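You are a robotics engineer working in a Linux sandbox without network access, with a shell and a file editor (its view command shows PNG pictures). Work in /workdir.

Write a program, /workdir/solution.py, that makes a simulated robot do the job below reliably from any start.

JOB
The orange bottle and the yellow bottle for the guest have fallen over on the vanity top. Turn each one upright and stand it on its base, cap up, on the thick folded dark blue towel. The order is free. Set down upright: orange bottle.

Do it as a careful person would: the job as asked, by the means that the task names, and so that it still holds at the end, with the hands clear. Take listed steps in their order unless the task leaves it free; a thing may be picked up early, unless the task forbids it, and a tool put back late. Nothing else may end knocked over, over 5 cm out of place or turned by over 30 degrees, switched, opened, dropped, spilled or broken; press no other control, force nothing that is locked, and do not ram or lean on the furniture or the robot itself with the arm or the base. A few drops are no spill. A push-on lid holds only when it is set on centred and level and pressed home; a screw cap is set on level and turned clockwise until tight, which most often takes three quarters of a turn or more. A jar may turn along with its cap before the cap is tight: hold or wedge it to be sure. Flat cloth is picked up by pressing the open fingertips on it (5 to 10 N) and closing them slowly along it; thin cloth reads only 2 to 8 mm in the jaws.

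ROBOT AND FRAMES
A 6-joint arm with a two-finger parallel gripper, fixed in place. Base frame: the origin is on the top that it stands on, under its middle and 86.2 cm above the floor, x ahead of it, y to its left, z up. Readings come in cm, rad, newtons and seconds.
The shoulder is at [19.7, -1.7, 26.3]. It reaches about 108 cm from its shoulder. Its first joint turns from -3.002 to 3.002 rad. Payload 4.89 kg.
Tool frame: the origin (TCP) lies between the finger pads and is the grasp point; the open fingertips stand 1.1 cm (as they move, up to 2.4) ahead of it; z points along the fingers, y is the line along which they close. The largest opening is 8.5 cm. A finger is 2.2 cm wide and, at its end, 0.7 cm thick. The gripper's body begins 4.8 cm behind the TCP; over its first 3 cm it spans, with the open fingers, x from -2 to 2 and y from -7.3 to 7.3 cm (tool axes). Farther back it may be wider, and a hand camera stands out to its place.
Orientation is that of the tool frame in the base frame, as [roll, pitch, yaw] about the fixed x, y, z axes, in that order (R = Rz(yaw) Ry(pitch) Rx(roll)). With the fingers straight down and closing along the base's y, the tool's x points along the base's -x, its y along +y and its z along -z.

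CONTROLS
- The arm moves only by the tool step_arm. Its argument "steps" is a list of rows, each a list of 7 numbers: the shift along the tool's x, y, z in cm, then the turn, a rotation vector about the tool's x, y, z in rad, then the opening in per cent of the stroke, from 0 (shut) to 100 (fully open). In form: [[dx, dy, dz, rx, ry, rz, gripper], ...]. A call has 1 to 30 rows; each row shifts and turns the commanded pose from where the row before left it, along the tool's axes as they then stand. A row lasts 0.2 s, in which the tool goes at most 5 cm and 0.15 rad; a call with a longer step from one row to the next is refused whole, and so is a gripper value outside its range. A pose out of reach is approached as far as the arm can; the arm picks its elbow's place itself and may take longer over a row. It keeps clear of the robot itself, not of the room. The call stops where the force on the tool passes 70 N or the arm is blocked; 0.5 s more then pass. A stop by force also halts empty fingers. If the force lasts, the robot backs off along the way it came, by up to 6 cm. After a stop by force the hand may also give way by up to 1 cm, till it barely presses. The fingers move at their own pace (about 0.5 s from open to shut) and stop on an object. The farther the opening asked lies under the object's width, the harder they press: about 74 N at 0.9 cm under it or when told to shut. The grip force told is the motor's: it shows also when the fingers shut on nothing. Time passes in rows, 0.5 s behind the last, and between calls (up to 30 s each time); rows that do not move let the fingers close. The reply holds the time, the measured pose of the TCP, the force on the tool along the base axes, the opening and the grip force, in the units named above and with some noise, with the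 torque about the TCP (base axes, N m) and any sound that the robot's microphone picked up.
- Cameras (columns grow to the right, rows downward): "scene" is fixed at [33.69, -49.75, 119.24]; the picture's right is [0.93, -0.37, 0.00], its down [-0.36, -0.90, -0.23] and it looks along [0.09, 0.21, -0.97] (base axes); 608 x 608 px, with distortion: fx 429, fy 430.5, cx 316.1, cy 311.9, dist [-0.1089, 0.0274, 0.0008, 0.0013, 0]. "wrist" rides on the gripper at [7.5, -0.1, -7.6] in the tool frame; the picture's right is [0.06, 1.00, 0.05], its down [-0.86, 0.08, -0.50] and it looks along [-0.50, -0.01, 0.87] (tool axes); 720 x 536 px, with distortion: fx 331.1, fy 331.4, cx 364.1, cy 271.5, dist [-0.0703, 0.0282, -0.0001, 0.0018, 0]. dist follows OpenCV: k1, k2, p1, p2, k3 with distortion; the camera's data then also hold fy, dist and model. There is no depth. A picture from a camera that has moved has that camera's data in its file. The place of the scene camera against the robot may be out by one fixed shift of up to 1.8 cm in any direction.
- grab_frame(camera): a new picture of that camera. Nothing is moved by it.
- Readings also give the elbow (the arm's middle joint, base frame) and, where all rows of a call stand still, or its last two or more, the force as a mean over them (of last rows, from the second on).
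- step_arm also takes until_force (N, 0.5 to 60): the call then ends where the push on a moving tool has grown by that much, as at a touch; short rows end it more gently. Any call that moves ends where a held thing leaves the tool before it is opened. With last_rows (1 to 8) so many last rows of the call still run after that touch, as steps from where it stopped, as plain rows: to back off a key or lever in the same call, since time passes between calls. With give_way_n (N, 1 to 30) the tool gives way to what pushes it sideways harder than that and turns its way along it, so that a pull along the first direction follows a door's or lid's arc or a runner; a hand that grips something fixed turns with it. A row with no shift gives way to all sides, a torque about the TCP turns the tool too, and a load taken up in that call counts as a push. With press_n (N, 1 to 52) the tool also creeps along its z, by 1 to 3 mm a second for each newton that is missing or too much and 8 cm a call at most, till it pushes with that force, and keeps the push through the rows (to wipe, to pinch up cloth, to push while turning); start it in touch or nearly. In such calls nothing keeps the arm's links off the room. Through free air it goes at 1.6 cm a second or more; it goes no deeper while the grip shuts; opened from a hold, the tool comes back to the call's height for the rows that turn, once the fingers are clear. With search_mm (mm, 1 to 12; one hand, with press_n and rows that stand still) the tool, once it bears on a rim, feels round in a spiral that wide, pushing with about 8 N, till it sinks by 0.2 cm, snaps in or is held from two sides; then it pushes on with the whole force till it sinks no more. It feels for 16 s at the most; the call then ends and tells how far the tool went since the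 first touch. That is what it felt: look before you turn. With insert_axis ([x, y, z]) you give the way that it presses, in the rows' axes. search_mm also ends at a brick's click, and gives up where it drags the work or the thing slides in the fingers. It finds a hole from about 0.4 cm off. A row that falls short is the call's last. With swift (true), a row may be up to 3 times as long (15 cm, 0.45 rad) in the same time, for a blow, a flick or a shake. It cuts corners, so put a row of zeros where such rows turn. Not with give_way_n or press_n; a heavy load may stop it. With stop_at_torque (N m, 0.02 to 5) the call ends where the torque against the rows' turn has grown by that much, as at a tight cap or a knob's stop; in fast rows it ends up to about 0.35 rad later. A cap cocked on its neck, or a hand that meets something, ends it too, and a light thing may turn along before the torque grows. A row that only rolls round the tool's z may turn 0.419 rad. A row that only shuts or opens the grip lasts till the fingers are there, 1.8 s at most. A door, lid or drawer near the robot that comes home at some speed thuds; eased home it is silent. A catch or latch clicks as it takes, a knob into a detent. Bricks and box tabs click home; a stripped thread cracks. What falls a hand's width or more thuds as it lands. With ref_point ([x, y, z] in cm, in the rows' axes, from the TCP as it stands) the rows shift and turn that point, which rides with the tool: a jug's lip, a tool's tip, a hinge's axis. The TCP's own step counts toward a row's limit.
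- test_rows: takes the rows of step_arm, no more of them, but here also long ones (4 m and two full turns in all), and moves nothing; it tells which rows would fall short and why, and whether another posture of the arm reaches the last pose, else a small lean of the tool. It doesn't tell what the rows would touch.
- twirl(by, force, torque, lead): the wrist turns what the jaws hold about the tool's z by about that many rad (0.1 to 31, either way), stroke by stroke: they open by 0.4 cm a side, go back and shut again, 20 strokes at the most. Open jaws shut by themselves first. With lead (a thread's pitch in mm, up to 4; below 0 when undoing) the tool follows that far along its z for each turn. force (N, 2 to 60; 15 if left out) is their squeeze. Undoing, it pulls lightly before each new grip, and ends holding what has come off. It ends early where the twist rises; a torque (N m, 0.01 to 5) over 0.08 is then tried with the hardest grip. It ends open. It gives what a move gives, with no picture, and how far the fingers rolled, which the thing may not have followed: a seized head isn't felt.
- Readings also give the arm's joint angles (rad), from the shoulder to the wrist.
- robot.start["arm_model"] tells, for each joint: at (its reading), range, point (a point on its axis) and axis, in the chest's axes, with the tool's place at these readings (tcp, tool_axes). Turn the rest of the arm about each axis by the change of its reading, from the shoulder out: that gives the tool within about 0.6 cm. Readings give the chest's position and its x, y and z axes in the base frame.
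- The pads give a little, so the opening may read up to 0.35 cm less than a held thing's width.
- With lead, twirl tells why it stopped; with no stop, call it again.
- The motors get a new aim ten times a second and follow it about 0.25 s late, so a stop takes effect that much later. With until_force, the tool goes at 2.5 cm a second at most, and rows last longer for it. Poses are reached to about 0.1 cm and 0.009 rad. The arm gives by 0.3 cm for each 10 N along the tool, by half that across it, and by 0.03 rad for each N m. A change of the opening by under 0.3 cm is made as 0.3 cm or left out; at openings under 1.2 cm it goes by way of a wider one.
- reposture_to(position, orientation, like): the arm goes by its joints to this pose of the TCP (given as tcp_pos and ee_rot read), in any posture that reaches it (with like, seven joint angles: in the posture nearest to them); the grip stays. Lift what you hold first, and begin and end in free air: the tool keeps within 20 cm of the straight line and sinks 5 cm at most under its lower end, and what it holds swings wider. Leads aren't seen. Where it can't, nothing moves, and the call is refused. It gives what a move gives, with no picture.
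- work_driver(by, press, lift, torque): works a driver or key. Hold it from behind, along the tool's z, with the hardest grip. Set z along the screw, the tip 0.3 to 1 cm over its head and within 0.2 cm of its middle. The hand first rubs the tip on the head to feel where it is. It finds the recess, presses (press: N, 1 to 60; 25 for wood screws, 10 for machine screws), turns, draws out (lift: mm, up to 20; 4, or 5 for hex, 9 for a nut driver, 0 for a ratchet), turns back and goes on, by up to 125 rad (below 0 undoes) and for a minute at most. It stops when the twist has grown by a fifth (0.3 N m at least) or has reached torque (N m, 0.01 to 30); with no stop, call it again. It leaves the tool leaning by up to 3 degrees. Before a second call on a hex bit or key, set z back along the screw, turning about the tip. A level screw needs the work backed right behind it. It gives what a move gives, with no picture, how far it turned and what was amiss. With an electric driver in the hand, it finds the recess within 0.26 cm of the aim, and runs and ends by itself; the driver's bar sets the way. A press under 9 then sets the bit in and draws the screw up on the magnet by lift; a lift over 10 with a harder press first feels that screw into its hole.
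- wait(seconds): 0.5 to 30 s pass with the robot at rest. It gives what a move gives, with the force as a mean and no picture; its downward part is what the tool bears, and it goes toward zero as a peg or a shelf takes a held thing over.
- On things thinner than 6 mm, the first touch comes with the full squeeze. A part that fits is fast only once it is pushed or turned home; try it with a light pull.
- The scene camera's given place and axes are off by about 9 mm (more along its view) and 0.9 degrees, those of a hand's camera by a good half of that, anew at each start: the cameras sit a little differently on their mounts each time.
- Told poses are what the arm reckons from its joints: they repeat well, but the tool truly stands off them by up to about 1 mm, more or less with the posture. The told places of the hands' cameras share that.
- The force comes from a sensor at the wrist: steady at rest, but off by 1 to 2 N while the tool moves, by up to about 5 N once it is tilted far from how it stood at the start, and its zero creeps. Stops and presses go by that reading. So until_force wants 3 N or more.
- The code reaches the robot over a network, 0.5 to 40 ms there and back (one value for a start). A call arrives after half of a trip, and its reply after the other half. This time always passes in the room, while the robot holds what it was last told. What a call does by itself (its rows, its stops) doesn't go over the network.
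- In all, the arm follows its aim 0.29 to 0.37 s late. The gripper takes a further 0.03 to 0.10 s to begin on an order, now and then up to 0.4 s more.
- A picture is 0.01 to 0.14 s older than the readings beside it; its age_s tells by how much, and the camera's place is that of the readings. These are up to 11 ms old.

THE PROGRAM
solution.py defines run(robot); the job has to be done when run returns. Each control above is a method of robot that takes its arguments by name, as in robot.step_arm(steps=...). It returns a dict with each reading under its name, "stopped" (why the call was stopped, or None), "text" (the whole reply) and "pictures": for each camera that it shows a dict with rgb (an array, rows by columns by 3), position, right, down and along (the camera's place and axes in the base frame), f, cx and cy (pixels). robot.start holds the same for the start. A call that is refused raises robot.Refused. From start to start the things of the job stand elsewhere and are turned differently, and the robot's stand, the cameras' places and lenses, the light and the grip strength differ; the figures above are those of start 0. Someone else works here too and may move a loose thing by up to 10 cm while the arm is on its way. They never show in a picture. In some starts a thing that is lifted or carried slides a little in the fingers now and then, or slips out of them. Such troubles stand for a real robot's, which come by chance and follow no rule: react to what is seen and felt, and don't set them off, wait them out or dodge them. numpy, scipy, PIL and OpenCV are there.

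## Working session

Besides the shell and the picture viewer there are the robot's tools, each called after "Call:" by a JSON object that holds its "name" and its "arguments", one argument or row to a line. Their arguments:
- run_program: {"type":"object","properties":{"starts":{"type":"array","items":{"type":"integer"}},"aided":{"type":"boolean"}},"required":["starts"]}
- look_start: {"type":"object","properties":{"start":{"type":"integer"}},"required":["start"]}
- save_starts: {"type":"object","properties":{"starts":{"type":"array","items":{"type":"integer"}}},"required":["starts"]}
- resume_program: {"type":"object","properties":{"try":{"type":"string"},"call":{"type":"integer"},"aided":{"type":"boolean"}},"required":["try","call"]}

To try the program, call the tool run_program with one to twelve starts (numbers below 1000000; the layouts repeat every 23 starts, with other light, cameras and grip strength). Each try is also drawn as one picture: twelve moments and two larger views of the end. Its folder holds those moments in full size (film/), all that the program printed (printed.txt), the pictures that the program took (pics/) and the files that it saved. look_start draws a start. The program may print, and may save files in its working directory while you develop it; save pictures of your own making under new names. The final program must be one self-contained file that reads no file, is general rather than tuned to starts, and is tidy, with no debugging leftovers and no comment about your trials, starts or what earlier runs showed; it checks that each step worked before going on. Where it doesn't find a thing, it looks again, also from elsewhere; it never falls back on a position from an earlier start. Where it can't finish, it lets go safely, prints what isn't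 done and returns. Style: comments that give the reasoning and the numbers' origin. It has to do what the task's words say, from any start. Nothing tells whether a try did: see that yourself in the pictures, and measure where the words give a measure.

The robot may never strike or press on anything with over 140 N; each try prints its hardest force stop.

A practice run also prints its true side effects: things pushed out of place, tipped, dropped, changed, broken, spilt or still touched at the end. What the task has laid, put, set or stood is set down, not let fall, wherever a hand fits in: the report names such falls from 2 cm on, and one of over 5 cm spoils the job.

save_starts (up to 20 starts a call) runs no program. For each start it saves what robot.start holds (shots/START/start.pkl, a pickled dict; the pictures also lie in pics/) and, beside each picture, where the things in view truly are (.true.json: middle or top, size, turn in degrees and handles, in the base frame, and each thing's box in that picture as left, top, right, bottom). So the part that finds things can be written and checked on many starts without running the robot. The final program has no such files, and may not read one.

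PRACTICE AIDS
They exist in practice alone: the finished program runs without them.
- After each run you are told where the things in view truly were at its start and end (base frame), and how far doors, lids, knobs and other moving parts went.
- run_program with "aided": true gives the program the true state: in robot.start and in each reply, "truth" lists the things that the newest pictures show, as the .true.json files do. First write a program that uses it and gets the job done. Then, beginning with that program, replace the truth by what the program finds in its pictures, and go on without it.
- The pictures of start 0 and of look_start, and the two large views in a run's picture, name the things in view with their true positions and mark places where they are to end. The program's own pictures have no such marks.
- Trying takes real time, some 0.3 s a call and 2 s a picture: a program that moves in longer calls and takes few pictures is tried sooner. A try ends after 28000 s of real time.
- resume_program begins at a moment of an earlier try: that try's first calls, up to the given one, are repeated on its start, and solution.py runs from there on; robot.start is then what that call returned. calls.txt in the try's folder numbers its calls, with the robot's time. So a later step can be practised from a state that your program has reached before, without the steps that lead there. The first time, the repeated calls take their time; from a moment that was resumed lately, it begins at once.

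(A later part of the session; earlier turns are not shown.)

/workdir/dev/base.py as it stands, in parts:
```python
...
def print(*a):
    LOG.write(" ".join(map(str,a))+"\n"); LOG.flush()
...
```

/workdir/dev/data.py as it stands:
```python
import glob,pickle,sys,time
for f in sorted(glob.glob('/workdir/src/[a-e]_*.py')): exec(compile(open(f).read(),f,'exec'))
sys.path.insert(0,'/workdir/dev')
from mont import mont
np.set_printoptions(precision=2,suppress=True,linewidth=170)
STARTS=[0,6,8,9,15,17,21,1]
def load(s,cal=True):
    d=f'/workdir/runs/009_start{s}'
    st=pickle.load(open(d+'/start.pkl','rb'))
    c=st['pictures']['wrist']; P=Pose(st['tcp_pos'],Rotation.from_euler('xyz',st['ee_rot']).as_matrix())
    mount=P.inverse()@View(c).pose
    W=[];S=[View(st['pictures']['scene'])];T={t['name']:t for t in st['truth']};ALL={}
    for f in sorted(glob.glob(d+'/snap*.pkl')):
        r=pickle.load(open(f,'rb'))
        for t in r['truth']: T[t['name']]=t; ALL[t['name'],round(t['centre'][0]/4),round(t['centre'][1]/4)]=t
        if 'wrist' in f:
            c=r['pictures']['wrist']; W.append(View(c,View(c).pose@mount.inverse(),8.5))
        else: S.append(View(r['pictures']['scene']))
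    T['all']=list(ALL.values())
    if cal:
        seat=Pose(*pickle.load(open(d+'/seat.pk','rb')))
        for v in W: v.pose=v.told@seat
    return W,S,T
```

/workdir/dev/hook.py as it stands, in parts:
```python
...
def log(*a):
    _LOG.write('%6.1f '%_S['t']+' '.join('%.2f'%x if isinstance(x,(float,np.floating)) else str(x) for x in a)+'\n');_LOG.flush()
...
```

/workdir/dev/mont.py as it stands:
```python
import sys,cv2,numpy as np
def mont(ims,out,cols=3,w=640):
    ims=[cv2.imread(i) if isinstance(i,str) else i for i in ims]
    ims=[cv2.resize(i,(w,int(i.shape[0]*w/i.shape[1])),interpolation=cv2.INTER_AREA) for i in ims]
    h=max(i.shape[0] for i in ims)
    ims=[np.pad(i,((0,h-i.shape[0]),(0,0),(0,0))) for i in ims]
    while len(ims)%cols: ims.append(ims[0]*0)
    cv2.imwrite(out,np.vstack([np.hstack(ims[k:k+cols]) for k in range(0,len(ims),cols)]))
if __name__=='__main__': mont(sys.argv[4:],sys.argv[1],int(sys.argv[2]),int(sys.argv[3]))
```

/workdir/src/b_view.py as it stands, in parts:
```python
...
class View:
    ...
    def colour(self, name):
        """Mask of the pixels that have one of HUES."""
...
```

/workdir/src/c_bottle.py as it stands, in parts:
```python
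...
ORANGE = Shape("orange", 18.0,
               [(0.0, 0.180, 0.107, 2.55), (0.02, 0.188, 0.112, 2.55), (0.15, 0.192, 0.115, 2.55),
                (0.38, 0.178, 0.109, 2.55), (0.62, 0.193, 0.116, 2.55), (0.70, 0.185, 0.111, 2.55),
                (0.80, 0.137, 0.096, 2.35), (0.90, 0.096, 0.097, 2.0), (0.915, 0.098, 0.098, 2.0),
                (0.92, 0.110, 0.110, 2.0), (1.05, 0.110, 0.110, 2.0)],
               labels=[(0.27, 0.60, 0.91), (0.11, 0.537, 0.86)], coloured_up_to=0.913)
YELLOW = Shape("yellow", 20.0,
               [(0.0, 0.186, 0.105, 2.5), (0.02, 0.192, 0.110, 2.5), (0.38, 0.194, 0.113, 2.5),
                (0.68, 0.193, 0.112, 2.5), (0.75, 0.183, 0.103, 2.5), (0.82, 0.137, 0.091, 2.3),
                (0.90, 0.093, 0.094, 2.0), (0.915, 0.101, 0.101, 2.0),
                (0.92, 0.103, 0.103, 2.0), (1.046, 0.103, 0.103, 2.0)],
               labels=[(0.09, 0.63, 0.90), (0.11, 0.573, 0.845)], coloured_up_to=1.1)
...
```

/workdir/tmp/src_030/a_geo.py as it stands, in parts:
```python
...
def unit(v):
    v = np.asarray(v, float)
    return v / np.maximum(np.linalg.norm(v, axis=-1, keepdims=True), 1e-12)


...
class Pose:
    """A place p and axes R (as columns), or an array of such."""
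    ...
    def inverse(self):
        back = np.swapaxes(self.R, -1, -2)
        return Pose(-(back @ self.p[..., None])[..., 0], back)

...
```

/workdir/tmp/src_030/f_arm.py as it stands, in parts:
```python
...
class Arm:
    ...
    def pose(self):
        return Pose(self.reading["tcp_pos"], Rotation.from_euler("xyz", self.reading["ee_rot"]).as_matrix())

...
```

```bash
cd /workdir; ls; ls dev; cat dev/ew.py dev/rn.py dev/sub.py dev/t27.py
```

```text
__pycache__
build.sh
dev
pics
runs
shots
solution.py
src
start0
tmp
aid.py
base.py
data.py
e1.py
e2.py
e3.py
e4.py
e5.py
ec.py
ev.py
ew.py
hook.py
mont.py
rn.py
sn.py
sub.py
t1.py
t10.py
t11.py
t2.py
t20.py
t21.py
t22.py
t23.py
t24.py
t25.py
t26.py
t27.py
t28.py
t3.py
t4.py
t5.py
t6.py
t7.py
t8.py
t9.py
x0.py
x1.py
x10.py
x11.py
x12.py
x13.py
x2.py
x3.py
x4.py
x5.py
x6.py
x7.py
x8.py
x9.py
xj.py
xr.py
xt.py
import sys,re
# very compact: true leans (wide,thin) at each trace, tilt changes, troubles
for d in sys.argv[1:]:
    out=[];last={}
    for l in open('runs/%s/log.txt'%d):
        t=l[:6].strip()
        if '    #' in l:
            cur={k:int(v) for k,v in re.findall(r' ([sj])(\d+)',l.split('q [')[1])}
            ch=['%s%d'%('OY'[k=='j'],v) for k,v in cur.items() if abs(v-last.get(k,v))>=3 and not(v>80 and last[k]>80)]
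            m=re.search(r'#(\d+) (\w+) (\d+).* w (\S+)',l)
            if ch: out.append('[#%s%s w%.1f %s]'%(m[1],m[2][0],float(m[4]),' '.join(ch)))
            if 'left the' in l: out.append('LEFT')
            last.update({k:v for k,v in cur.items() if k not in last or abs(v-last[k])>=3})
        elif '!!' in l:
            m=re.search(r"!! (\S+) (.*)",l)
            if m[1].startswith(('stand','look','surv','put')): out.append('!!%s %s'%(t,m[2][8:75]))
        elif 'follow_trace' in l or 'in_hand' in l:
            m=re.search(r'true(\S+)',l);out.append(m[1] if m else '?')
        elif ' choose ' in l and 'cost' in l: out.append('\n %s '%t+re.sub(r'\s+',' ',l[l.index('cost')+5:]).split('yaw')[0])
        elif 'DONE' in l: out.append(l.split()[1]+' OK')
        elif ' look_round ' in l and 'table' in l: out.append('LOOK')
        elif l.strip()=='None': out.append('None')
        elif 'NOTE' in l: out.append(l[l.index('NOTE')+5:].strip())
    print('==',d,' '.join(out))
exec(open('/workdir/dev/data.py').read())
NAMES={'orange':'shower gel bottle','yellow':'junior shampoo bottle'}
def snaps(run):
    d='/workdir/runs/'+run;rs=sorted(glob.glob(d+'/room*.pkl'))
    seat=Pose(*pickle.load(open(rs[0],'rb'))['seat']) if rs else Pose(np.zeros(3),np.eye(3))
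    def get(n):
        r=pickle.load(open(d+'/snap%03d.pkl'%n,'rb'));rd=r['reading'];tool=Pose(rd['tcp_pos'],Rotation.from_euler('xyz',rd['ee_rot']).as_matrix())
        if 'wrist' in r['pictures']: v=View(r['pictures']['wrist'],tool,rd['gripper_width']);v.pose=v.told@seat
        else: v=View(r['pictures']['scene']);v.tool=tool
        v.T={t['name']:t for t in r.get('truth') or []};v.rd=rd;return v
    return get,len(glob.glob(d+'/snap*.pkl'))
def tb(T,sh):
    n=NAMES[sh.colour]
    if n not in T or n+' flip lid' not in T: return None
    b=T[n];l=T[n+' flip lid'];c=np.array(b['centre']);z=unit(np.array(l['centre'])-c)
    return Bottle(sh,Pose(c-z*b['size'][2]/2,axes_from(z,np.array(l['axis']))),b['size'][2])
def sub(f,a,b):
    f='/workdir/'+f;s=open(f).read(); assert s.count(a)==1,(f,s.count(a),a); open(f,'w').write(s.replace(a,b,1))
def cut(f,a,z,b):
    "replace from the start of a up to (not including) z"
    f='/workdir/'+f;s=open(f).read(); i=s.index(a); j=s.index(z,i) if z else len(s); open(f,'w').write(s[:i]+b+s[j:])
exec(open('dev/rn.py').read())
ims=[]
for a in sys.argv[1:]:
  run,c,ns=a.split(':');get,n=snaps(run);sh=ORANGE if c=='o' else YELLOW
  for k in map(int,ns.split(',')):
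    v=get(k);im=v.rgb[:,:,::-1].copy();b=tb(v.T,sh)
    im[~v.clear]//=2
    cv2.drawContours(im,cv2.findContours(v.colour(sh.colour),cv2.RETR_LIST,cv2.CHAIN_APPROX_NONE)[0],-1,(255,0,255),2)
    if b:
        for u in b.outline(v)[1]: cv2.circle(im,tuple(map(int,u)),4,(0,255,0),-1)
    cv2.putText(im,'%s %d'%(run,k),(10,40),0,1,(0,0,255),2);ims.append(im)
mont(ims,'tmp/a.png',4,400)
```

```bash
cd /workdir && cat dev/data.py | head -40; ls runs | tail -30; grep -v '    #' runs/032_start2/log.txt | grep -v snap | cut -c1-190 | head -50
```

```text
import glob,pickle,sys,time
for f in sorted(glob.glob('/workdir/src/[a-e]_*.py')): exec(compile(open(f).read(),f,'exec'))
sys.path.insert(0,'/workdir/dev')
from mont import mont
np.set_printoptions(precision=2,suppress=True,linewidth=170)
STARTS=[0,6,8,9,15,17,21,1]
def load(s,cal=True):
    d=f'/workdir/runs/009_start{s}'
    st=pickle.load(open(d+'/start.pkl','rb'))
    c=st['pictures']['wrist']; P=Pose(st['tcp_pos'],Rotation.from_euler('xyz',st['ee_rot']).as_matrix())
    mount=P.inverse()@View(c).pose
    W=[];S=[View(st['pictures']['scene'])];T={t['name']:t for t in st['truth']};ALL={}
    for f in sorted(glob.glob(d+'/snap*.pkl')):
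        r=pickle.load(open(f,'rb'))
        for t in r['truth']: T[t['name']]=t; ALL[t['name'],round(t['centre'][0]/4),round(t['centre'][1]/4)]=t
        if 'wrist' in f:
            c=r['pictures']['wrist']; W.append(View(c,View(c).pose@mount.inverse(),8.5))
        else: S.append(View(r['pictures']['scene']))
    T['all']=list(ALL.values())
    if cal:
        seat=Pose(*pickle.load(open(d+'/seat.pk','rb')))
        for v in W: v.pose=v.told@seat
    return W,S,T
020_start9
021_start14
022_start8
023_start8
024_start8
025_start8
026_start14
027_start14
028_start1
028_start14
028_start17
028_start6
028_start9
029_start1
029_start14
029_start6
029_start8
030_start14
030_start3
030_start8
030_start9
031_start14
032_start10
032_start11
032_start12
032_start13
032_start14
032_start2
032_start4
032_start5
  38.1 survey (16s) table -0.64 towel (39.0,0.7,4.9)(24.1,17.9) [38.9, 0.6, 1.9] 
         y(101,35,19) lean 2.4 L 21.3 | err(0.3,0.2,0.2) truetilt 0 
         o(58,18,2) lean 89.4 L 19.1 | err(-0.1,-0.0,0.2) ax(0.5,-0.6) yaw-1 true90 L 19.4
  38.1     test None | every row is in reach
  38.1 choose cost 0.15 tilt10.0 h0.420 s0.40 cam+1 w 6.85 uv [ 10.44 -19.52] yaw -49.70
  58.5 confirm o(58,18,2) lean 89.6 L 19.1 | err(-0.1,-0.1,0.2) ax(0.5,-0.4) yaw0 true90 L 19.4
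  65.1 close_on 44 tilt9.7 h0.421 s0.40 cam+1 o(58,18,2) lean 89.6 L 19.1 | err(-0.1,-0.1,0.2) ax(-0.4,0.1) yaw0 true89 L 19.4
  68.3 follow_trace tilt9.8 h0.424 s0.41 cam+1 o(58,18,6) lean 89.4 L 19.1 | err(-0.1,-0.1,0.2) ax(-0.5,-0.6) yaw0 true90 L 19.4
  76.2 follow_trace tilt10.3 h0.421 s0.48 cam+1 o(62,6,17) lean 1.0 L 19.1 | err(0.0,-0.1,0.3) ax(-0.4,-1.0) yaw1 true(0.0,0.0) L 19.4
  79.4 follow_trace tilt10.2 h0.420 s0.43 cam+1 o(59,9,15) lean 0.8 L 19.1 | err(-0.1,-0.1,0.3) ax(-0.1,-0.8) yaw1 true(0.0,0.0) L 19.4
  94.0 confirm o(59,10,9) lean 0.1 L 19.1 | err(-0.0,-0.2,0.2) ax(0.4,-0.4) yaw0 true(-0.4,0.3) L 19.4
  94.0 stand_on_top (2s) DONE
  94.0     test None | every row is in reach
  94.0 choose cost 0.95 tilt35.0 h0.720 s0.00 cam+1 w 4.60 uv [3.63 0.66] yaw 100.30
 107.0 confirm y(100,35,19) lean 0.3 L 21.4 | err(-0.1,-0.0,0.2) ax(-0.3,-0.3) yaw0 true(0.1,0.5) L 21.5
 113.9 close_on 34 tilt36.9 h0.722 s0.11 cam+1 y(100,35,19) lean 1.5 L 21.4 | err(-0.1,-0.1,0.2) ax(0.3,1.5) yaw11 true(-0.5,-0.0) L 21.5
 117.1 follow_trace tilt37.4 h0.723 s0.16 cam+1 y(100,35,23) lean 1.5 L 21.4 | err(-0.0,-0.1,0.2) ax(-0.5,1.4) yaw11 true(0.0,0.0) L 21.5
 128.5 follow_trace tilt35.9 h0.724 s0.15 cam+1 y(43,3,21) lean 5.9 L 21.4 | err(-0.3,0.2,0.2) ax(1.0,-0.3) yaw8 true(0.1,6.1) L 21.5
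 131.5 follow_trace tilt36.6 h0.723 s0.19 cam+1 y(39,3,21) lean 5.5 L 21.4 | err(-0.1,0.2,0.1) ax(-0.0,-0.1) yaw8 true(0.1,5.6) L 21.5
 147.0 follow_trace tilt36.6 h0.719 s0.16 cam+1 y(39,3,13) lean 5.1 L 21.4 | err(-0.2,0.0,0.1) ax(0.7,1.0) yaw8 true(-0.6,4.1) L 21.5
 150.6 follow_trace tilt36.8 h0.719 s0.18 cam+1 y(39,3,13) lean 4.9 L 21.4 | err(-0.2,0.1,0.1) ax(0.5,0.8) yaw8 true(-0.6,4.1) L 21.5
 154.2 follow_trace tilt36.3 h0.719 s0.15 cam+1 y(39,3,13) lean 4.2 L 21.4 | err(-0.3,0.2,0.1) ax(1.0,0.0) yaw9 true(-0.7,4.1) L 21.5
 174.3 look_round table -0.64 towel (39.0,0.7,4.9)(25.4,18.6) [38.9, 0.6, 1.7] 
         y(39,3,13) lean 4.3 L 21.3 | err(-0.0,-0.1,0.2) ax(0.3,0.1) yaw0 true(-0.1,4.2) L 21.5 
         o(59,10,9) lean 0.1 L 19.1 | err(-0.0,-0.2,0.2) ax(0.4,-0.4) yaw0 true(-0.4,0.3) L 19.4
 174.3 stand_first (4s) DONE
 174.3     test None | every row is in reach
 174.3 choose cost 0.04 tilt15.0 h0.720 s0.00 cam+1 w 4.14 uv [-3.13 -1.33] yaw -162.41
 180.1 confirm o(59,10,9) lean 0.1 L 19.3 | err(-0.0,-0.0,0.1) ax(0.5,-0.4) yaw0 true(-0.4,0.3) L 19.4
 188.8 close_on 2 tilt14.7 h0.711 s0.06 cam+1 o(59,10,9) lean 0.3 L 19.3 | err(0.1,-0.0,0.1) ax(-0.3,-0.7) yaw0 true(0.3,0.4) L 19.4
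 192.6 follow_trace tilt14.7 h0.711 s0.06 cam+1 o(59,10,13) lean 0.2 L 19.3 | err(0.1,-0.0,2.7) ax(1.5,-0.2) yaw2 true(-1.2,0.2) L 19.4
 195.5 !! stand_second Trouble('the orange bottle slid in the fingers and was put back')
 219.0 look_round table -0.64 towel (39.0,0.7,4.9)(25.4,18.6) [38.9, 0.6, 1.7] 
         y(39,3,13) lean 4.3 L 21.3 | err(-0.0,-0.1,0.2) ax(0.3,0.1) yaw0 true(-0.1,4.2) L 21.5 
         o(59,10,9) lean 0.3 L 19.3 | err(-0.0,0.1,-0.1) ax(-0.6,-0.4) yaw-0 true(0.4,0.4) L 19.4
 219.0     test None | every row is in reach
 219.0 choose cost 0.04 tilt10.0 h0.720 s0.00 cam+1 w 4.19 uv [-3.18 -1.34] yaw -162.41
 225.4 confirm o(59,10,9) lean 0.3 L 19.3 | err(-0.0,0.0,-0.1) ax(-0.6,-0.5) yaw0 true(0.4,0.4) L 19.4
 234.5 close_on 5 tilt10.1 h0.722 s-0.05 cam+1 o(59,10,9) lean 0.1 L 19.3 | err(0.1,-0.0,-0.1) ax(0.0,0.1) yaw-0 true(0.0,0.0) L 19.4
 237.7 follow_trace tilt10.2 h0.720 s-0.10 cam+1 o(59,10,13) lean 0.1 L 19.3 | err(0.1,-0.0,-0.0) ax(0.0,0.1) yaw-0 true(0.0,0.0) L 19.4
 245.1 follow_trace tilt10.3 h0.721 s-0.03 cam+1 o(41,-6,20) lean 0.3 L 19.3 | err(-0.0,-0.0,-0.1) ax(0.2,-0.2) yaw0 true(0.0,0.0) L 19.4
 247.9 follow_trace tilt11.7 h0.728 s-0.44 cam+1 o(41,-5,20) lean 1.6 L 19.3 | err(-0.0,0.1,-0.4) ax(-0.7,-0.0) yaw0 true(2.3,0.0) L 19.4
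 250.5 follow_trace tilt12.7 h0.706 s-0.63 cam+1 o(40,-4,20) lean 0.5 L 19.3 | err(0.0,-0.0,-0.1) ax(0.5,0.2) yaw-0 true(0.0,0.0) L 19.4
 266.0 follow_trace tilt14.1 h0.715 s-1.04 cam+1 o(40,-3,11) lean 1.8 L 19.3 | err(-0.1,0.1,-0.6) ax(-0.0,-0.0) yaw-0 true(1.8,0.1) L 19.4
 269.4 follow_trace tilt14.2 h0.721 s-0.96 cam+1 o(40,-3,11) lean 1.9 L 19.3 | err(-0.2,-0.1,-0.7) ax(0.1,-0.8) yaw3 true(1.8,0.3) L 19.4
 273.1 follow_trace tilt14.0 h0.717 s-1.00 cam+1 o(40,-3,11) lean 1.9 L 19.3 | err(-0.2,-0.0,-0.7) ax(0.1,-1.1) yaw9 true(1.7,0.4) L 19.4
 292.8 look_round table -0.64 towel (39.0,0.6,4.9)(25.4,18.7) [38.9, 0.7, 1.5] 
         y(39,3,13) lean 5.9 L 21.2 | err(0.1,-0.0,0.2) ax(-0.3,-0.1) yaw1 true(0.9,6.0) L 21.5 
         o(40,-3,12) lean 3.3 L 19.3 | err(-0.1,-0.1,0.0) ax(1.5,0.5) yaw-1 true(1.8,0.1) L 19.4
 292.8 stand_second (3s) DONE
```

```bash
cd /workdir && cat > dev/held.py <<'E'
exec(open('/workdir/dev/rn.py').read())
import re
def episodes(runs):
    "for each grip: run, shape, snap at close, list of (snap, kind) at traces"
    out=[]
    for run in runs:
        last=None;cur=None
        for l in open('/workdir/runs/%s/log.txt'%run):
            m=re.search(r'snap (\d+) wrist',l)
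            if m: last=int(m[1])
            elif ' close_on ' in l and '!!' not in l:
                cur=dict(run=run,shape=ORANGE if re.search(r' o\(',l) else YELLOW,first=last,later=[],L=float(re.search(r' L (\S+)',l)[1]),hd=re.search(r'tilt\S+ h\S+ s\S+ cam\S+',l)[0]);out.append(cur)
            elif (' follow_trace ' in l or ' in_hand ' in l) and cur and '!!' not in l: cur['later'].append(last)
    return out
RUNS=sorted(r.split('/')[-1] for r in glob.glob('/workdir/runs/0[23][0-9]_*') if r.split('/')[-1][:3] in('029','030','032') or r.split('/')[-1][:3]>'032')
if __name__=='__main__' and len(sys.argv)>1 and sys.argv[1]=='list':
    for e in episodes(RUNS): print(e['run'],e['shape'].colour[0],e['hd'],e['first'],e['later'])
E
python dev/held.py list
```

```text
029_start1 o tilt9.9 h0.417 s-0.09 cam+1 13 [14]
029_start14 o tilt10.6 h0.420 s0.50 cam+1 13 [14, 15, 16, 17]
029_start6 o tilt12.0 h0.423 s0.36 cam+1 13 [14]
029_start8 o tilt41.7 h0.480 s0.48 cam-1 13 [14, 15, 16, 17]
030_start14 o tilt11.6 h0.416 s0.49 cam+1 13 [14, 15, 16, 17]
030_start14 o tilt25.2 h0.534 s0.44 cam+1 20 [21, 22, 23, 24, 25, 26, 27]
030_start14 y tilt29.6 h0.545 s1.19 cam-1 30 [31, 32, 33, 34, 35, 36, 37, 38]
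030_start3 o tilt10.4 h0.419 s0.02 cam+1 13 []
030_start3 o tilt10.1 h0.422 s0.03 cam+1 18 [19, 20, 21]
030_start3 o tilt29.8 h0.596 s0.86 cam+1 24 [25, 26, 27, 28, 29, 30]
030_start3 y tilt39.3 h0.606 s1.56 cam-1 33 [34, 35, 36, 37, 38, 39]
030_start8 o tilt39.4 h0.419 s0.42 cam-1 17 [18]
030_start8 o tilt39.4 h0.419 s0.95 cam-1 23 [24, 25, 26, 27]
030_start8 o tilt25.0 h0.592 s0.40 cam+1 30 []
030_start9 o tilt10.9 h0.420 s-0.00 cam+1 13 [14]
030_start9 o tilt10.1 h0.419 s0.40 cam+1 19 [20]
030_start9 o tilt9.9 h0.422 s0.45 cam+1 25 [26, 27, 28]
030_start9 o tilt25.0 h0.592 s0.41 cam+1 31 [32, 33, 34, 35, 36, 37]
032_start10 o tilt12.1 h0.415 s0.46 cam+1 13 [14, 15, 16]
032_start10 y tilt19.4 h0.726 s0.38 cam-1 19 [20, 21, 22, 23, 24, 25]
032_start10 o tilt-0.1 h0.716 s0.42 cam+1 31 [32, 33, 34, 35, 36, 37]
032_start10 y tilt10.2 h0.719 s1.42 cam+1 43 [44, 45, 46]
032_start10 y tilt14.1 h0.713 s0.52 cam+1 49 [50, 51, 52, 53, 54, 55]
032_start11 o tilt10.4 h0.419 s0.02 cam+1 13 [14, 15, 16]
032_start11 y tilt29.7 h0.723 s-0.00 cam-1 19 [20, 21, 22, 23, 24, 25]
032_start11 o tilt14.9 h0.717 s-0.01 cam+1 35 [36, 37, 38, 39, 40, 41]
032_start11 y tilt48.0 h0.719 s1.65 cam+1 47 [48, 49, 50]
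032_start11 y tilt41.4 h0.716 s0.42 cam+1 53 [54, 55, 56, 57, 58, 59]
032_start11 o tilt30.3 h0.427 s0.92 cam+1 65 [66, 67, 68]
032_start12 o tilt10.9 h0.418 s0.53 cam+1 13 []
032_start12 o tilt9.9 h0.418 s0.41 cam+1 19 [20, 21, 22]
032_start12 y tilt19.2 h0.729 s-0.04 cam-1 28 [29, 30, 31, 32, 33, 34]
032_start12 o tilt15.3 h0.721 s-0.04 cam+1 40 []
032_start12 o tilt29.9 h0.421 s0.42 cam+1 46 [47, 48, 49]
032_start12 o tilt15.0 h0.708 s0.01 cam+1 52 []
032_start12 o tilt15.1 h0.724 s0.06 cam+1 58 [59, 60, 61, 62, 63, 64]
032_start12 y tilt50.0 h0.483 s1.64 cam-1 70 [71, 72, 73]
032_start13 o tilt10.1 h0.414 s0.43 cam+1 13 [14]
032_start13 o tilt20.1 h0.418 s0.86 cam+1 20 []
032_start13 o tilt9.7 h0.420 s0.81 cam+1 26 [27, 28, 29]
032_start13 y tilt19.8 h0.728 s0.03 cam-1 32 [33]
032_start13 y tilt24.6 h0.728 s-0.03 cam-1 39 [40]
032_start13 y tilt24.4 h0.725 s-0.04 cam-1 46 [47]
032_start13 y tilt40.7 h0.420 s0.10 cam-1 53 [54]
032_start14 o tilt10.5 h0.416 s0.56 cam+1 13 [14, 15, 16]
032_start14 y tilt34.3 h0.725 s0.03 cam+1 19 [20, 21, 22, 23, 24, 25]
032_start14 o tilt19.8 h0.718 s0.05 cam+1 31 [32, 33, 34, 35, 36, 37]
032_start14 y tilt13.2 h0.720 s1.19 cam+1 43 [44, 45, 46]
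032_start2 o tilt9.7 h0.421 s0.40 cam+1 13 [14, 15, 16]
032_start2 y tilt36.9 h0.722 s0.11 cam+1 19 [20, 21, 22, 23, 24, 25]
032_start2 o tilt14.7 h0.711 s0.06 cam+1 31 [32]
032_start2 o tilt10.1 h0.722 s-0.05 cam+1 38 [39, 40, 41, 42, 43, 44, 45]
032_start4 o tilt9.8 h0.419 s-0.08 cam+1 13 [14, 15, 16]
032_start4 y tilt29.7 h0.727 s-0.02 cam-1 19 [20, 21, 22, 23, 24, 25]
032_start4 o tilt9.6 h0.716 s0.13 cam+1 31 []
032_start4 o tilt9.5 h0.720 s0.01 cam+1 37 [38, 39, 40, 41, 42, 43]
032_start5 o tilt19.5 h0.417 s0.34 cam+1 13 [14, 15, 16]
032_start5 y tilt29.7 h0.725 s0.09 cam-1 19 [20, 21, 22, 23, 24, 25]
032_start5 o tilt9.3 h0.716 s0.04 cam+1 31 [32, 33, 34, 35, 36, 37]
```

```bash
cd /workdir && python dev/t27.py 032_start2:o:13,15,31,32 030_start3:o:24,26 032_start4:y:19,22 032_start2:y:19 030_start8:o:23,25 032_start10:o:31
```

```text
(no output)
```

View /workdir/tmp/a.png

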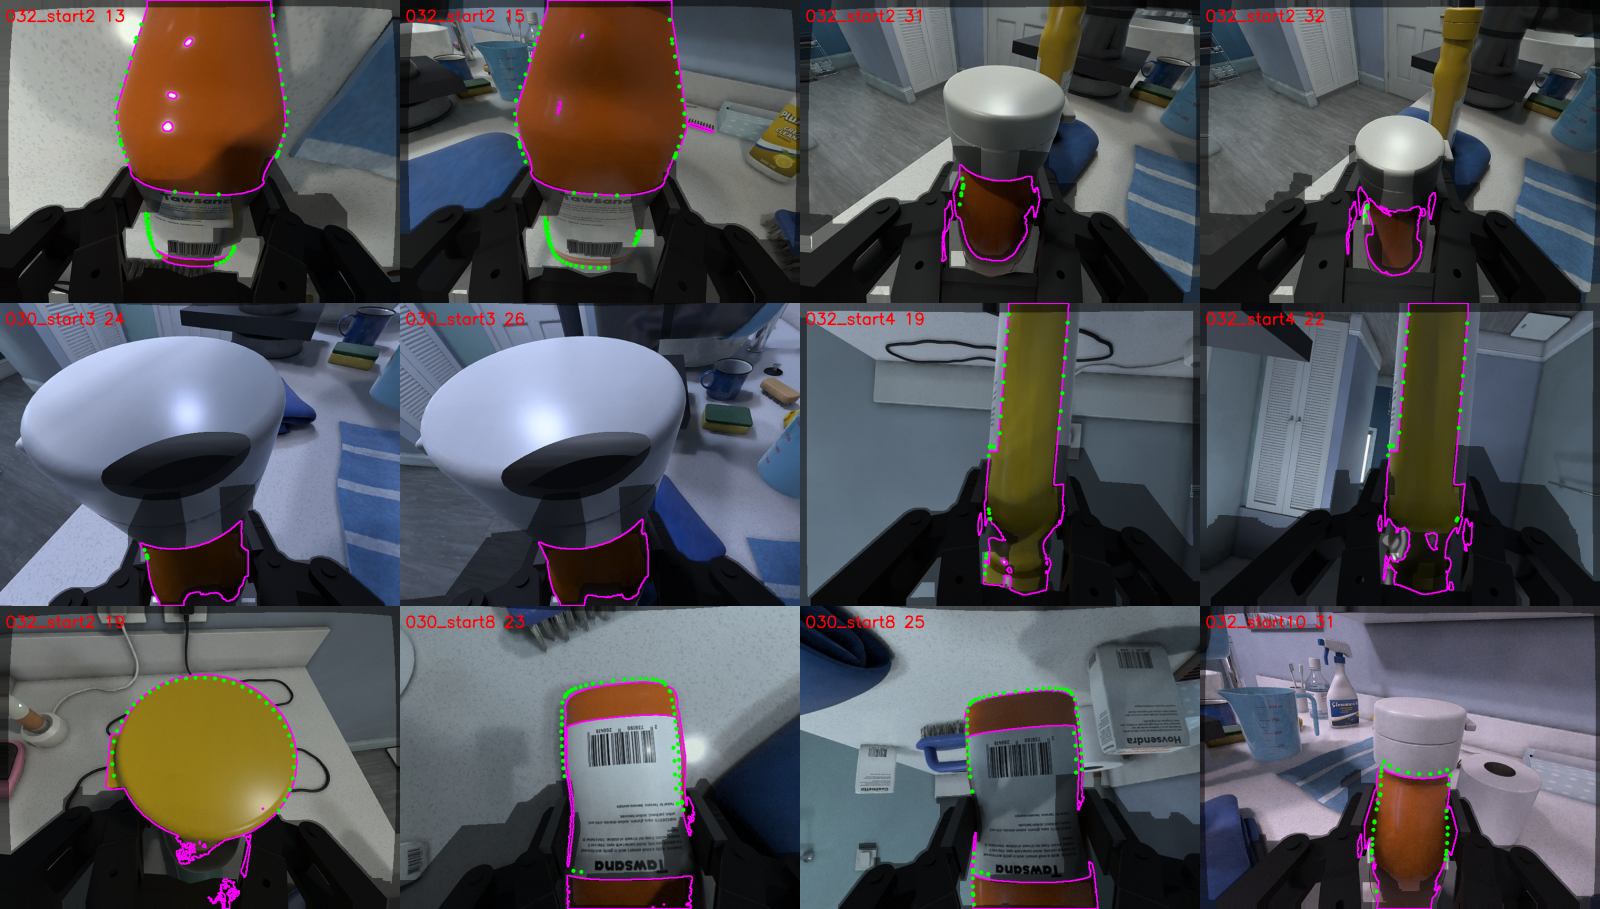

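```bash
cd /workdir && cat > dev/t30.py <<'E'
exec(open('/workdir/dev/held.py').read())
def hd(v,sh):
    b=tb(v.T,sh)
    if b is None: return None
    h=b.pose.inverse()@v.tool
    return np.array([np.degrees(np.arcsin(-h.R[2,2])),h.p[2],-h.p[:2]@unit(h.R[:2,2])]),b
for e in episodes(RUNS):
    if not e['later']: continue
    d='/workdir/runs/'+e['run']
    class V: pass
    def get(n):
        r=pickle.load(open(d+'/snap%03d.pkl'%n,'rb'));rd=r['reading'];v=V();v.tool=Pose(rd['tcp_pos'],Rotation.from_euler('xyz',rd['ee_rot']).as_matrix());v.T={t['name']:t for t in r.get('truth') or []};v.rd=rd;return v
    v0=get(e['first']);a=hd(v0,e['shape'])
    if a is None: continue
    s=''
    for k in e['later']:
        v=get(k);b=hd(v,e['shape'])
        if v.rd['finger_force']<10: break
        s+=' ?' if b is None else ' (%.0f %.1f %.1f w%.1f)'%(*(b[0]-a[0]),v.rd['gripper_width']-v0.rd['gripper_width'])
    print(e['run'][1:].replace('_start','_'),e['shape'].colour[0],'lie' if a[1].lean>.5 else 'UP ',e['hd'][4:],'w%.1f F%.0f'%(v0.rd['gripper_width'],v0.rd['finger_force']),s.replace('-0.0','0').replace('0.0','0').replace('-0 ','0 '))
E
python dev/t30.py
```

```text
29_1 o lie 9.9 h0.417 s-0.09 cam+1 w4.1 F93  (-1 0 2.8 w-0.1)
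29_14 o lie 10.6 h0.420 s0.50 cam+1 w6.5 F24  (0 0 0 w0) (1 0.1 0 w0) (0 0 0 w0) (0 0 -0.1 w0)
29_6 o lie 12.0 h0.423 s0.36 cam+1 w6.5 F40  (0 0 0 w0)
29_8 o lie 41.7 h0.480 s0.48 cam-1 w6.7 F46  (0 0 0 w0) (0 -0.1 0.3 w0) (-3 -0.2 0.9 w-0.1) (-3 -0.3 0.9 w-0.1)
30_14 o lie 11.6 h0.416 s0.49 cam+1 w6.5 F24  (0 0 0 w0) (0 0 0 w0) (0 0.1 0 w0) (0 0.1 0.1 w0)
30_14 o UP  25.2 h0.534 s0.44 cam+1 w4.1 F24  (0 0 0 w0) (0 -0.1 0 w0) (0 -0.1 0 w0) (0 -0.1 0 w0)
30_14 y UP  29.6 h0.545 s1.19 cam-1 w4.5 F24  (0 0.1 0.1 w0) (0 0 0 w0) (0 0 0 w0) (0 0 0.1 w0) (0 0.1 0.1 w0)
30_3 o lie 10.1 h0.422 s0.03 cam+1 w7.0 F23  (0 0.1 0 w0) (0 -0.1 0.3 w-0.1) (0 -0.2 0.3 w-0.1)
30_3 o UP  29.8 h0.596 s0.86 cam+1 w4.5 F23  (-1 0 -0.1 w0) (-1 0 0 w0) (0 0.4 -0.2 w0)
30_3 y UP  39.3 h0.606 s1.56 cam-1 w4.8 F24  (0 0.1 0 w0) (2 0.4 0.1 w0) (2 0.4 0 w0)
30_8 o lie 39.4 h0.419 s0.42 cam-1 w6.5 F47  (0 0 0.1 w0)
30_8 o lie 39.4 h0.419 s0.95 cam-1 w6.5 F47  (0 0 -0.1 w0) (-6 -0.5 0.9 w-0.1) (-8 -0.7 1.0 w-0.1) (-8 -0.7 1.1 w-0.1)
30_9 o lie 10.9 h0.420 s-0.00 cam+1 w4.2 F67  (-1 0 0 w0)
30_9 o lie 10.1 h0.419 s0.40 cam+1 w6.7 F67  (0 -0.1 1.7 w-0.1)
30_9 o lie 9.9 h0.422 s0.45 cam+1 w6.7 F68  (-1 -0.1 0 w0) (-1 0 -0.1 w0) (-1 0 -0.1 w0)
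30_9 o UP  25.0 h0.592 s0.41 cam+1 w4.3 F67  (0 3.8 0 w0) (1 3.8 0 w0) (0 3.8 0 w0)
32_10 o lie 12.1 h0.415 s0.46 cam+1 w4.4 F46  (0 -0.1 0 w0) (0 -0.2 0 w0) (0 -0.1 -0.1 w0)
32_10 y UP  19.4 h0.726 s0.38 cam-1 w4.9 F47  (0 0 -0.1 w0) (0 0.1 0 w0) (0 0.1 -0.1 w0)
32_10 o UP  -0.1 h0.716 s0.42 cam+1 w4.6 F47  (0 0 0 w0) (0 0.1 0 w0) (0 0.1 0 w0)
32_10 y UP  10.2 h0.719 s1.42 cam+1 w5.5 F46  (0 0 0.1 w0) (-1 0 0 w0) (-1 -0.1 0.1 w-0.1)
32_10 y UP  14.1 h0.713 s0.52 cam+1 w4.9 F47  (0 0.1 -0.1 w0) (0 0.1 0 w0) (0 0 -0.1 w0)
32_11 o lie 10.4 h0.419 s0.02 cam+1 w7.1 F78  (0 0 0 w0) (0 0 0.1 w0) (0 0.1 0 w0)
32_11 y UP  29.7 h0.723 s-0.00 cam-1 w4.8 F78  (0 0 0.1 w0) (0 0 0 w0) (0 0 0 w0)
32_11 o UP  14.9 h0.717 s-0.01 cam+1 w4.6 F77  (0 0 0 w0) (0 0 0 w0) (0 0 0 w0)
32_11 y UP  48.0 h0.719 s1.65 cam+1 w5.1 F78  (0 0 0 w0) (0 -0.1 0 w0) (0 0 -0.1 w0)
32_11 y UP  41.4 h0.716 s0.42 cam+1 w5.0 F79  (0 0 0 w0) (0 0.1 0 w0) (0 0 0 w0)
32_11 o lie 30.3 h0.427 s0.92 cam+1 w7.0 F78  (0 0 0.1 w0) (1 0 0.1 w0) (0 0 0 w0)
32_12 o lie 9.9 h0.418 s0.41 cam+1 w6.4 F88  (-1 0 -0.1 w0) (-21 -0.1 -0.5 w0) (-20 -0.2 -0.3 w0)
32_12 y UP  19.2 h0.729 s-0.04 cam-1 w4.4 F89  (0 0 0.1 w0) (0 0 0.1 w0) (1 -0.1 0.1 w0)
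32_12 o lie 29.9 h0.421 s0.42 cam+1 w6.4 F87  (1 0 0.1 w0) (0 0 0.1 w0) (0 0 0 w0)
32_12 o UP  15.1 h0.724 s0.06 cam+1 w4.2 F86  (0 0 0 w0) (0 0 0 w0) (0 0 0 w0)
32_12 y lie 50.0 h0.483 s1.64 cam-1 w7.7 F89  (-1 0 -0.1 w0) (-1 -0.1 0 w0) (0 -0.1 0 w0)
32_13 o lie 10.1 h0.414 s0.43 cam+1 w4.2 F42  (0 0 2.1 w-0.1)
32_13 o lie 9.7 h0.420 s0.81 cam+1 w6.6 F42  (0 0 0 w0) (0 0.2 0 w0) (0 0.1 0 w0)
32_13 y UP  19.8 h0.728 s0.03 cam-1 w4.5 F43  (0 2.5 0.6 w-0.2)
32_13 y UP  24.6 h0.728 s-0.03 cam-1 w4.5 F42  (0 3.3 0.9 w-0.3)
32_13 y UP  24.4 h0.725 s-0.04 cam-1 w4.5 F42  (1 2.0 0 w-0.1)
32_13 y lie 40.7 h0.420 s0.10 cam-1 w8.1 F43  (0 0.1 0 w0)
32_14 o lie 10.5 h0.416 s0.56 cam+1 w6.5 F24  (0 0 0 w0) (0 0 0 w0) (0 0 0 w0)
32_14 y UP  34.3 h0.725 s0.03 cam+1 w4.8 F24  (0 0 0 w0) (0 0 0 w0) (0 0 0 w0)
32_14 o UP  19.8 h0.718 s0.05 cam+1 w4.3 F24  (0 0 0 w0) (-1 0 0 w0) (0 0.1 0 w0)
32_14 y UP  13.2 h0.720 s1.19 cam+1 w4.8 F24  (0 0 0 w0) (0 0 0 w0) (0 -0.1 0 w0)
32_2 o lie 9.7 h0.421 s0.40 cam+1 w6.9 F75  (-1 0 0 w0) (0 0.1 0 w0) (0 0.1 0 w0)
32_2 y UP  36.9 h0.722 s0.11 cam+1 w5.1 F76  (0 0 0 w0) (0 0 0.1 w-0.1) (-1 0 0.1 w-0.1)
32_2 o UP  14.7 h0.711 s0.06 cam+1 w4.5 F74  (-2 2.6 0.1 w-0.4)
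32_2 o UP  10.1 h0.722 s-0.05 cam+1 w4.5 F74  (0 0 0 w0) (0 0 0 w0) (2 -0.3 -0.5 w0) (2 -0.3 -0.6 w0)
32_4 o lie 9.8 h0.419 s-0.08 cam+1 w3.4 F42  (1 0.1 0.1 w0) (1 0 0.1 w0) (1 0 0.1 w0)
32_4 y UP  29.7 h0.727 s-0.02 cam-1 w3.8 F41  (0 0 0.1 w0) (0 0 0 w0) (0 0 0.1 w0)
32_4 o UP  9.5 h0.720 s0.01 cam+1 w3.6 F42  (-1 0 0 w0) (1 -0.1 0 w0) (0 -0.1 0 w0)
32_5 o lie 19.5 h0.417 s0.34 cam+1 w3.6 F98  (0 0 0 w0) (0 0.1 0 w0) (0 0.1 -0.1 w0)
32_5 y UP  29.7 h0.725 s0.09 cam-1 w4.0 F96  (0 0 0 w0) (0 -0.1 0 w0) (0 -0.1 0 w0)
32_5 o UP  9.3 h0.716 s0.04 cam+1 w3.8 F97  (-1 0 0 w0) (0 0 0.1 w0) (0 0 0.1 w0)
```

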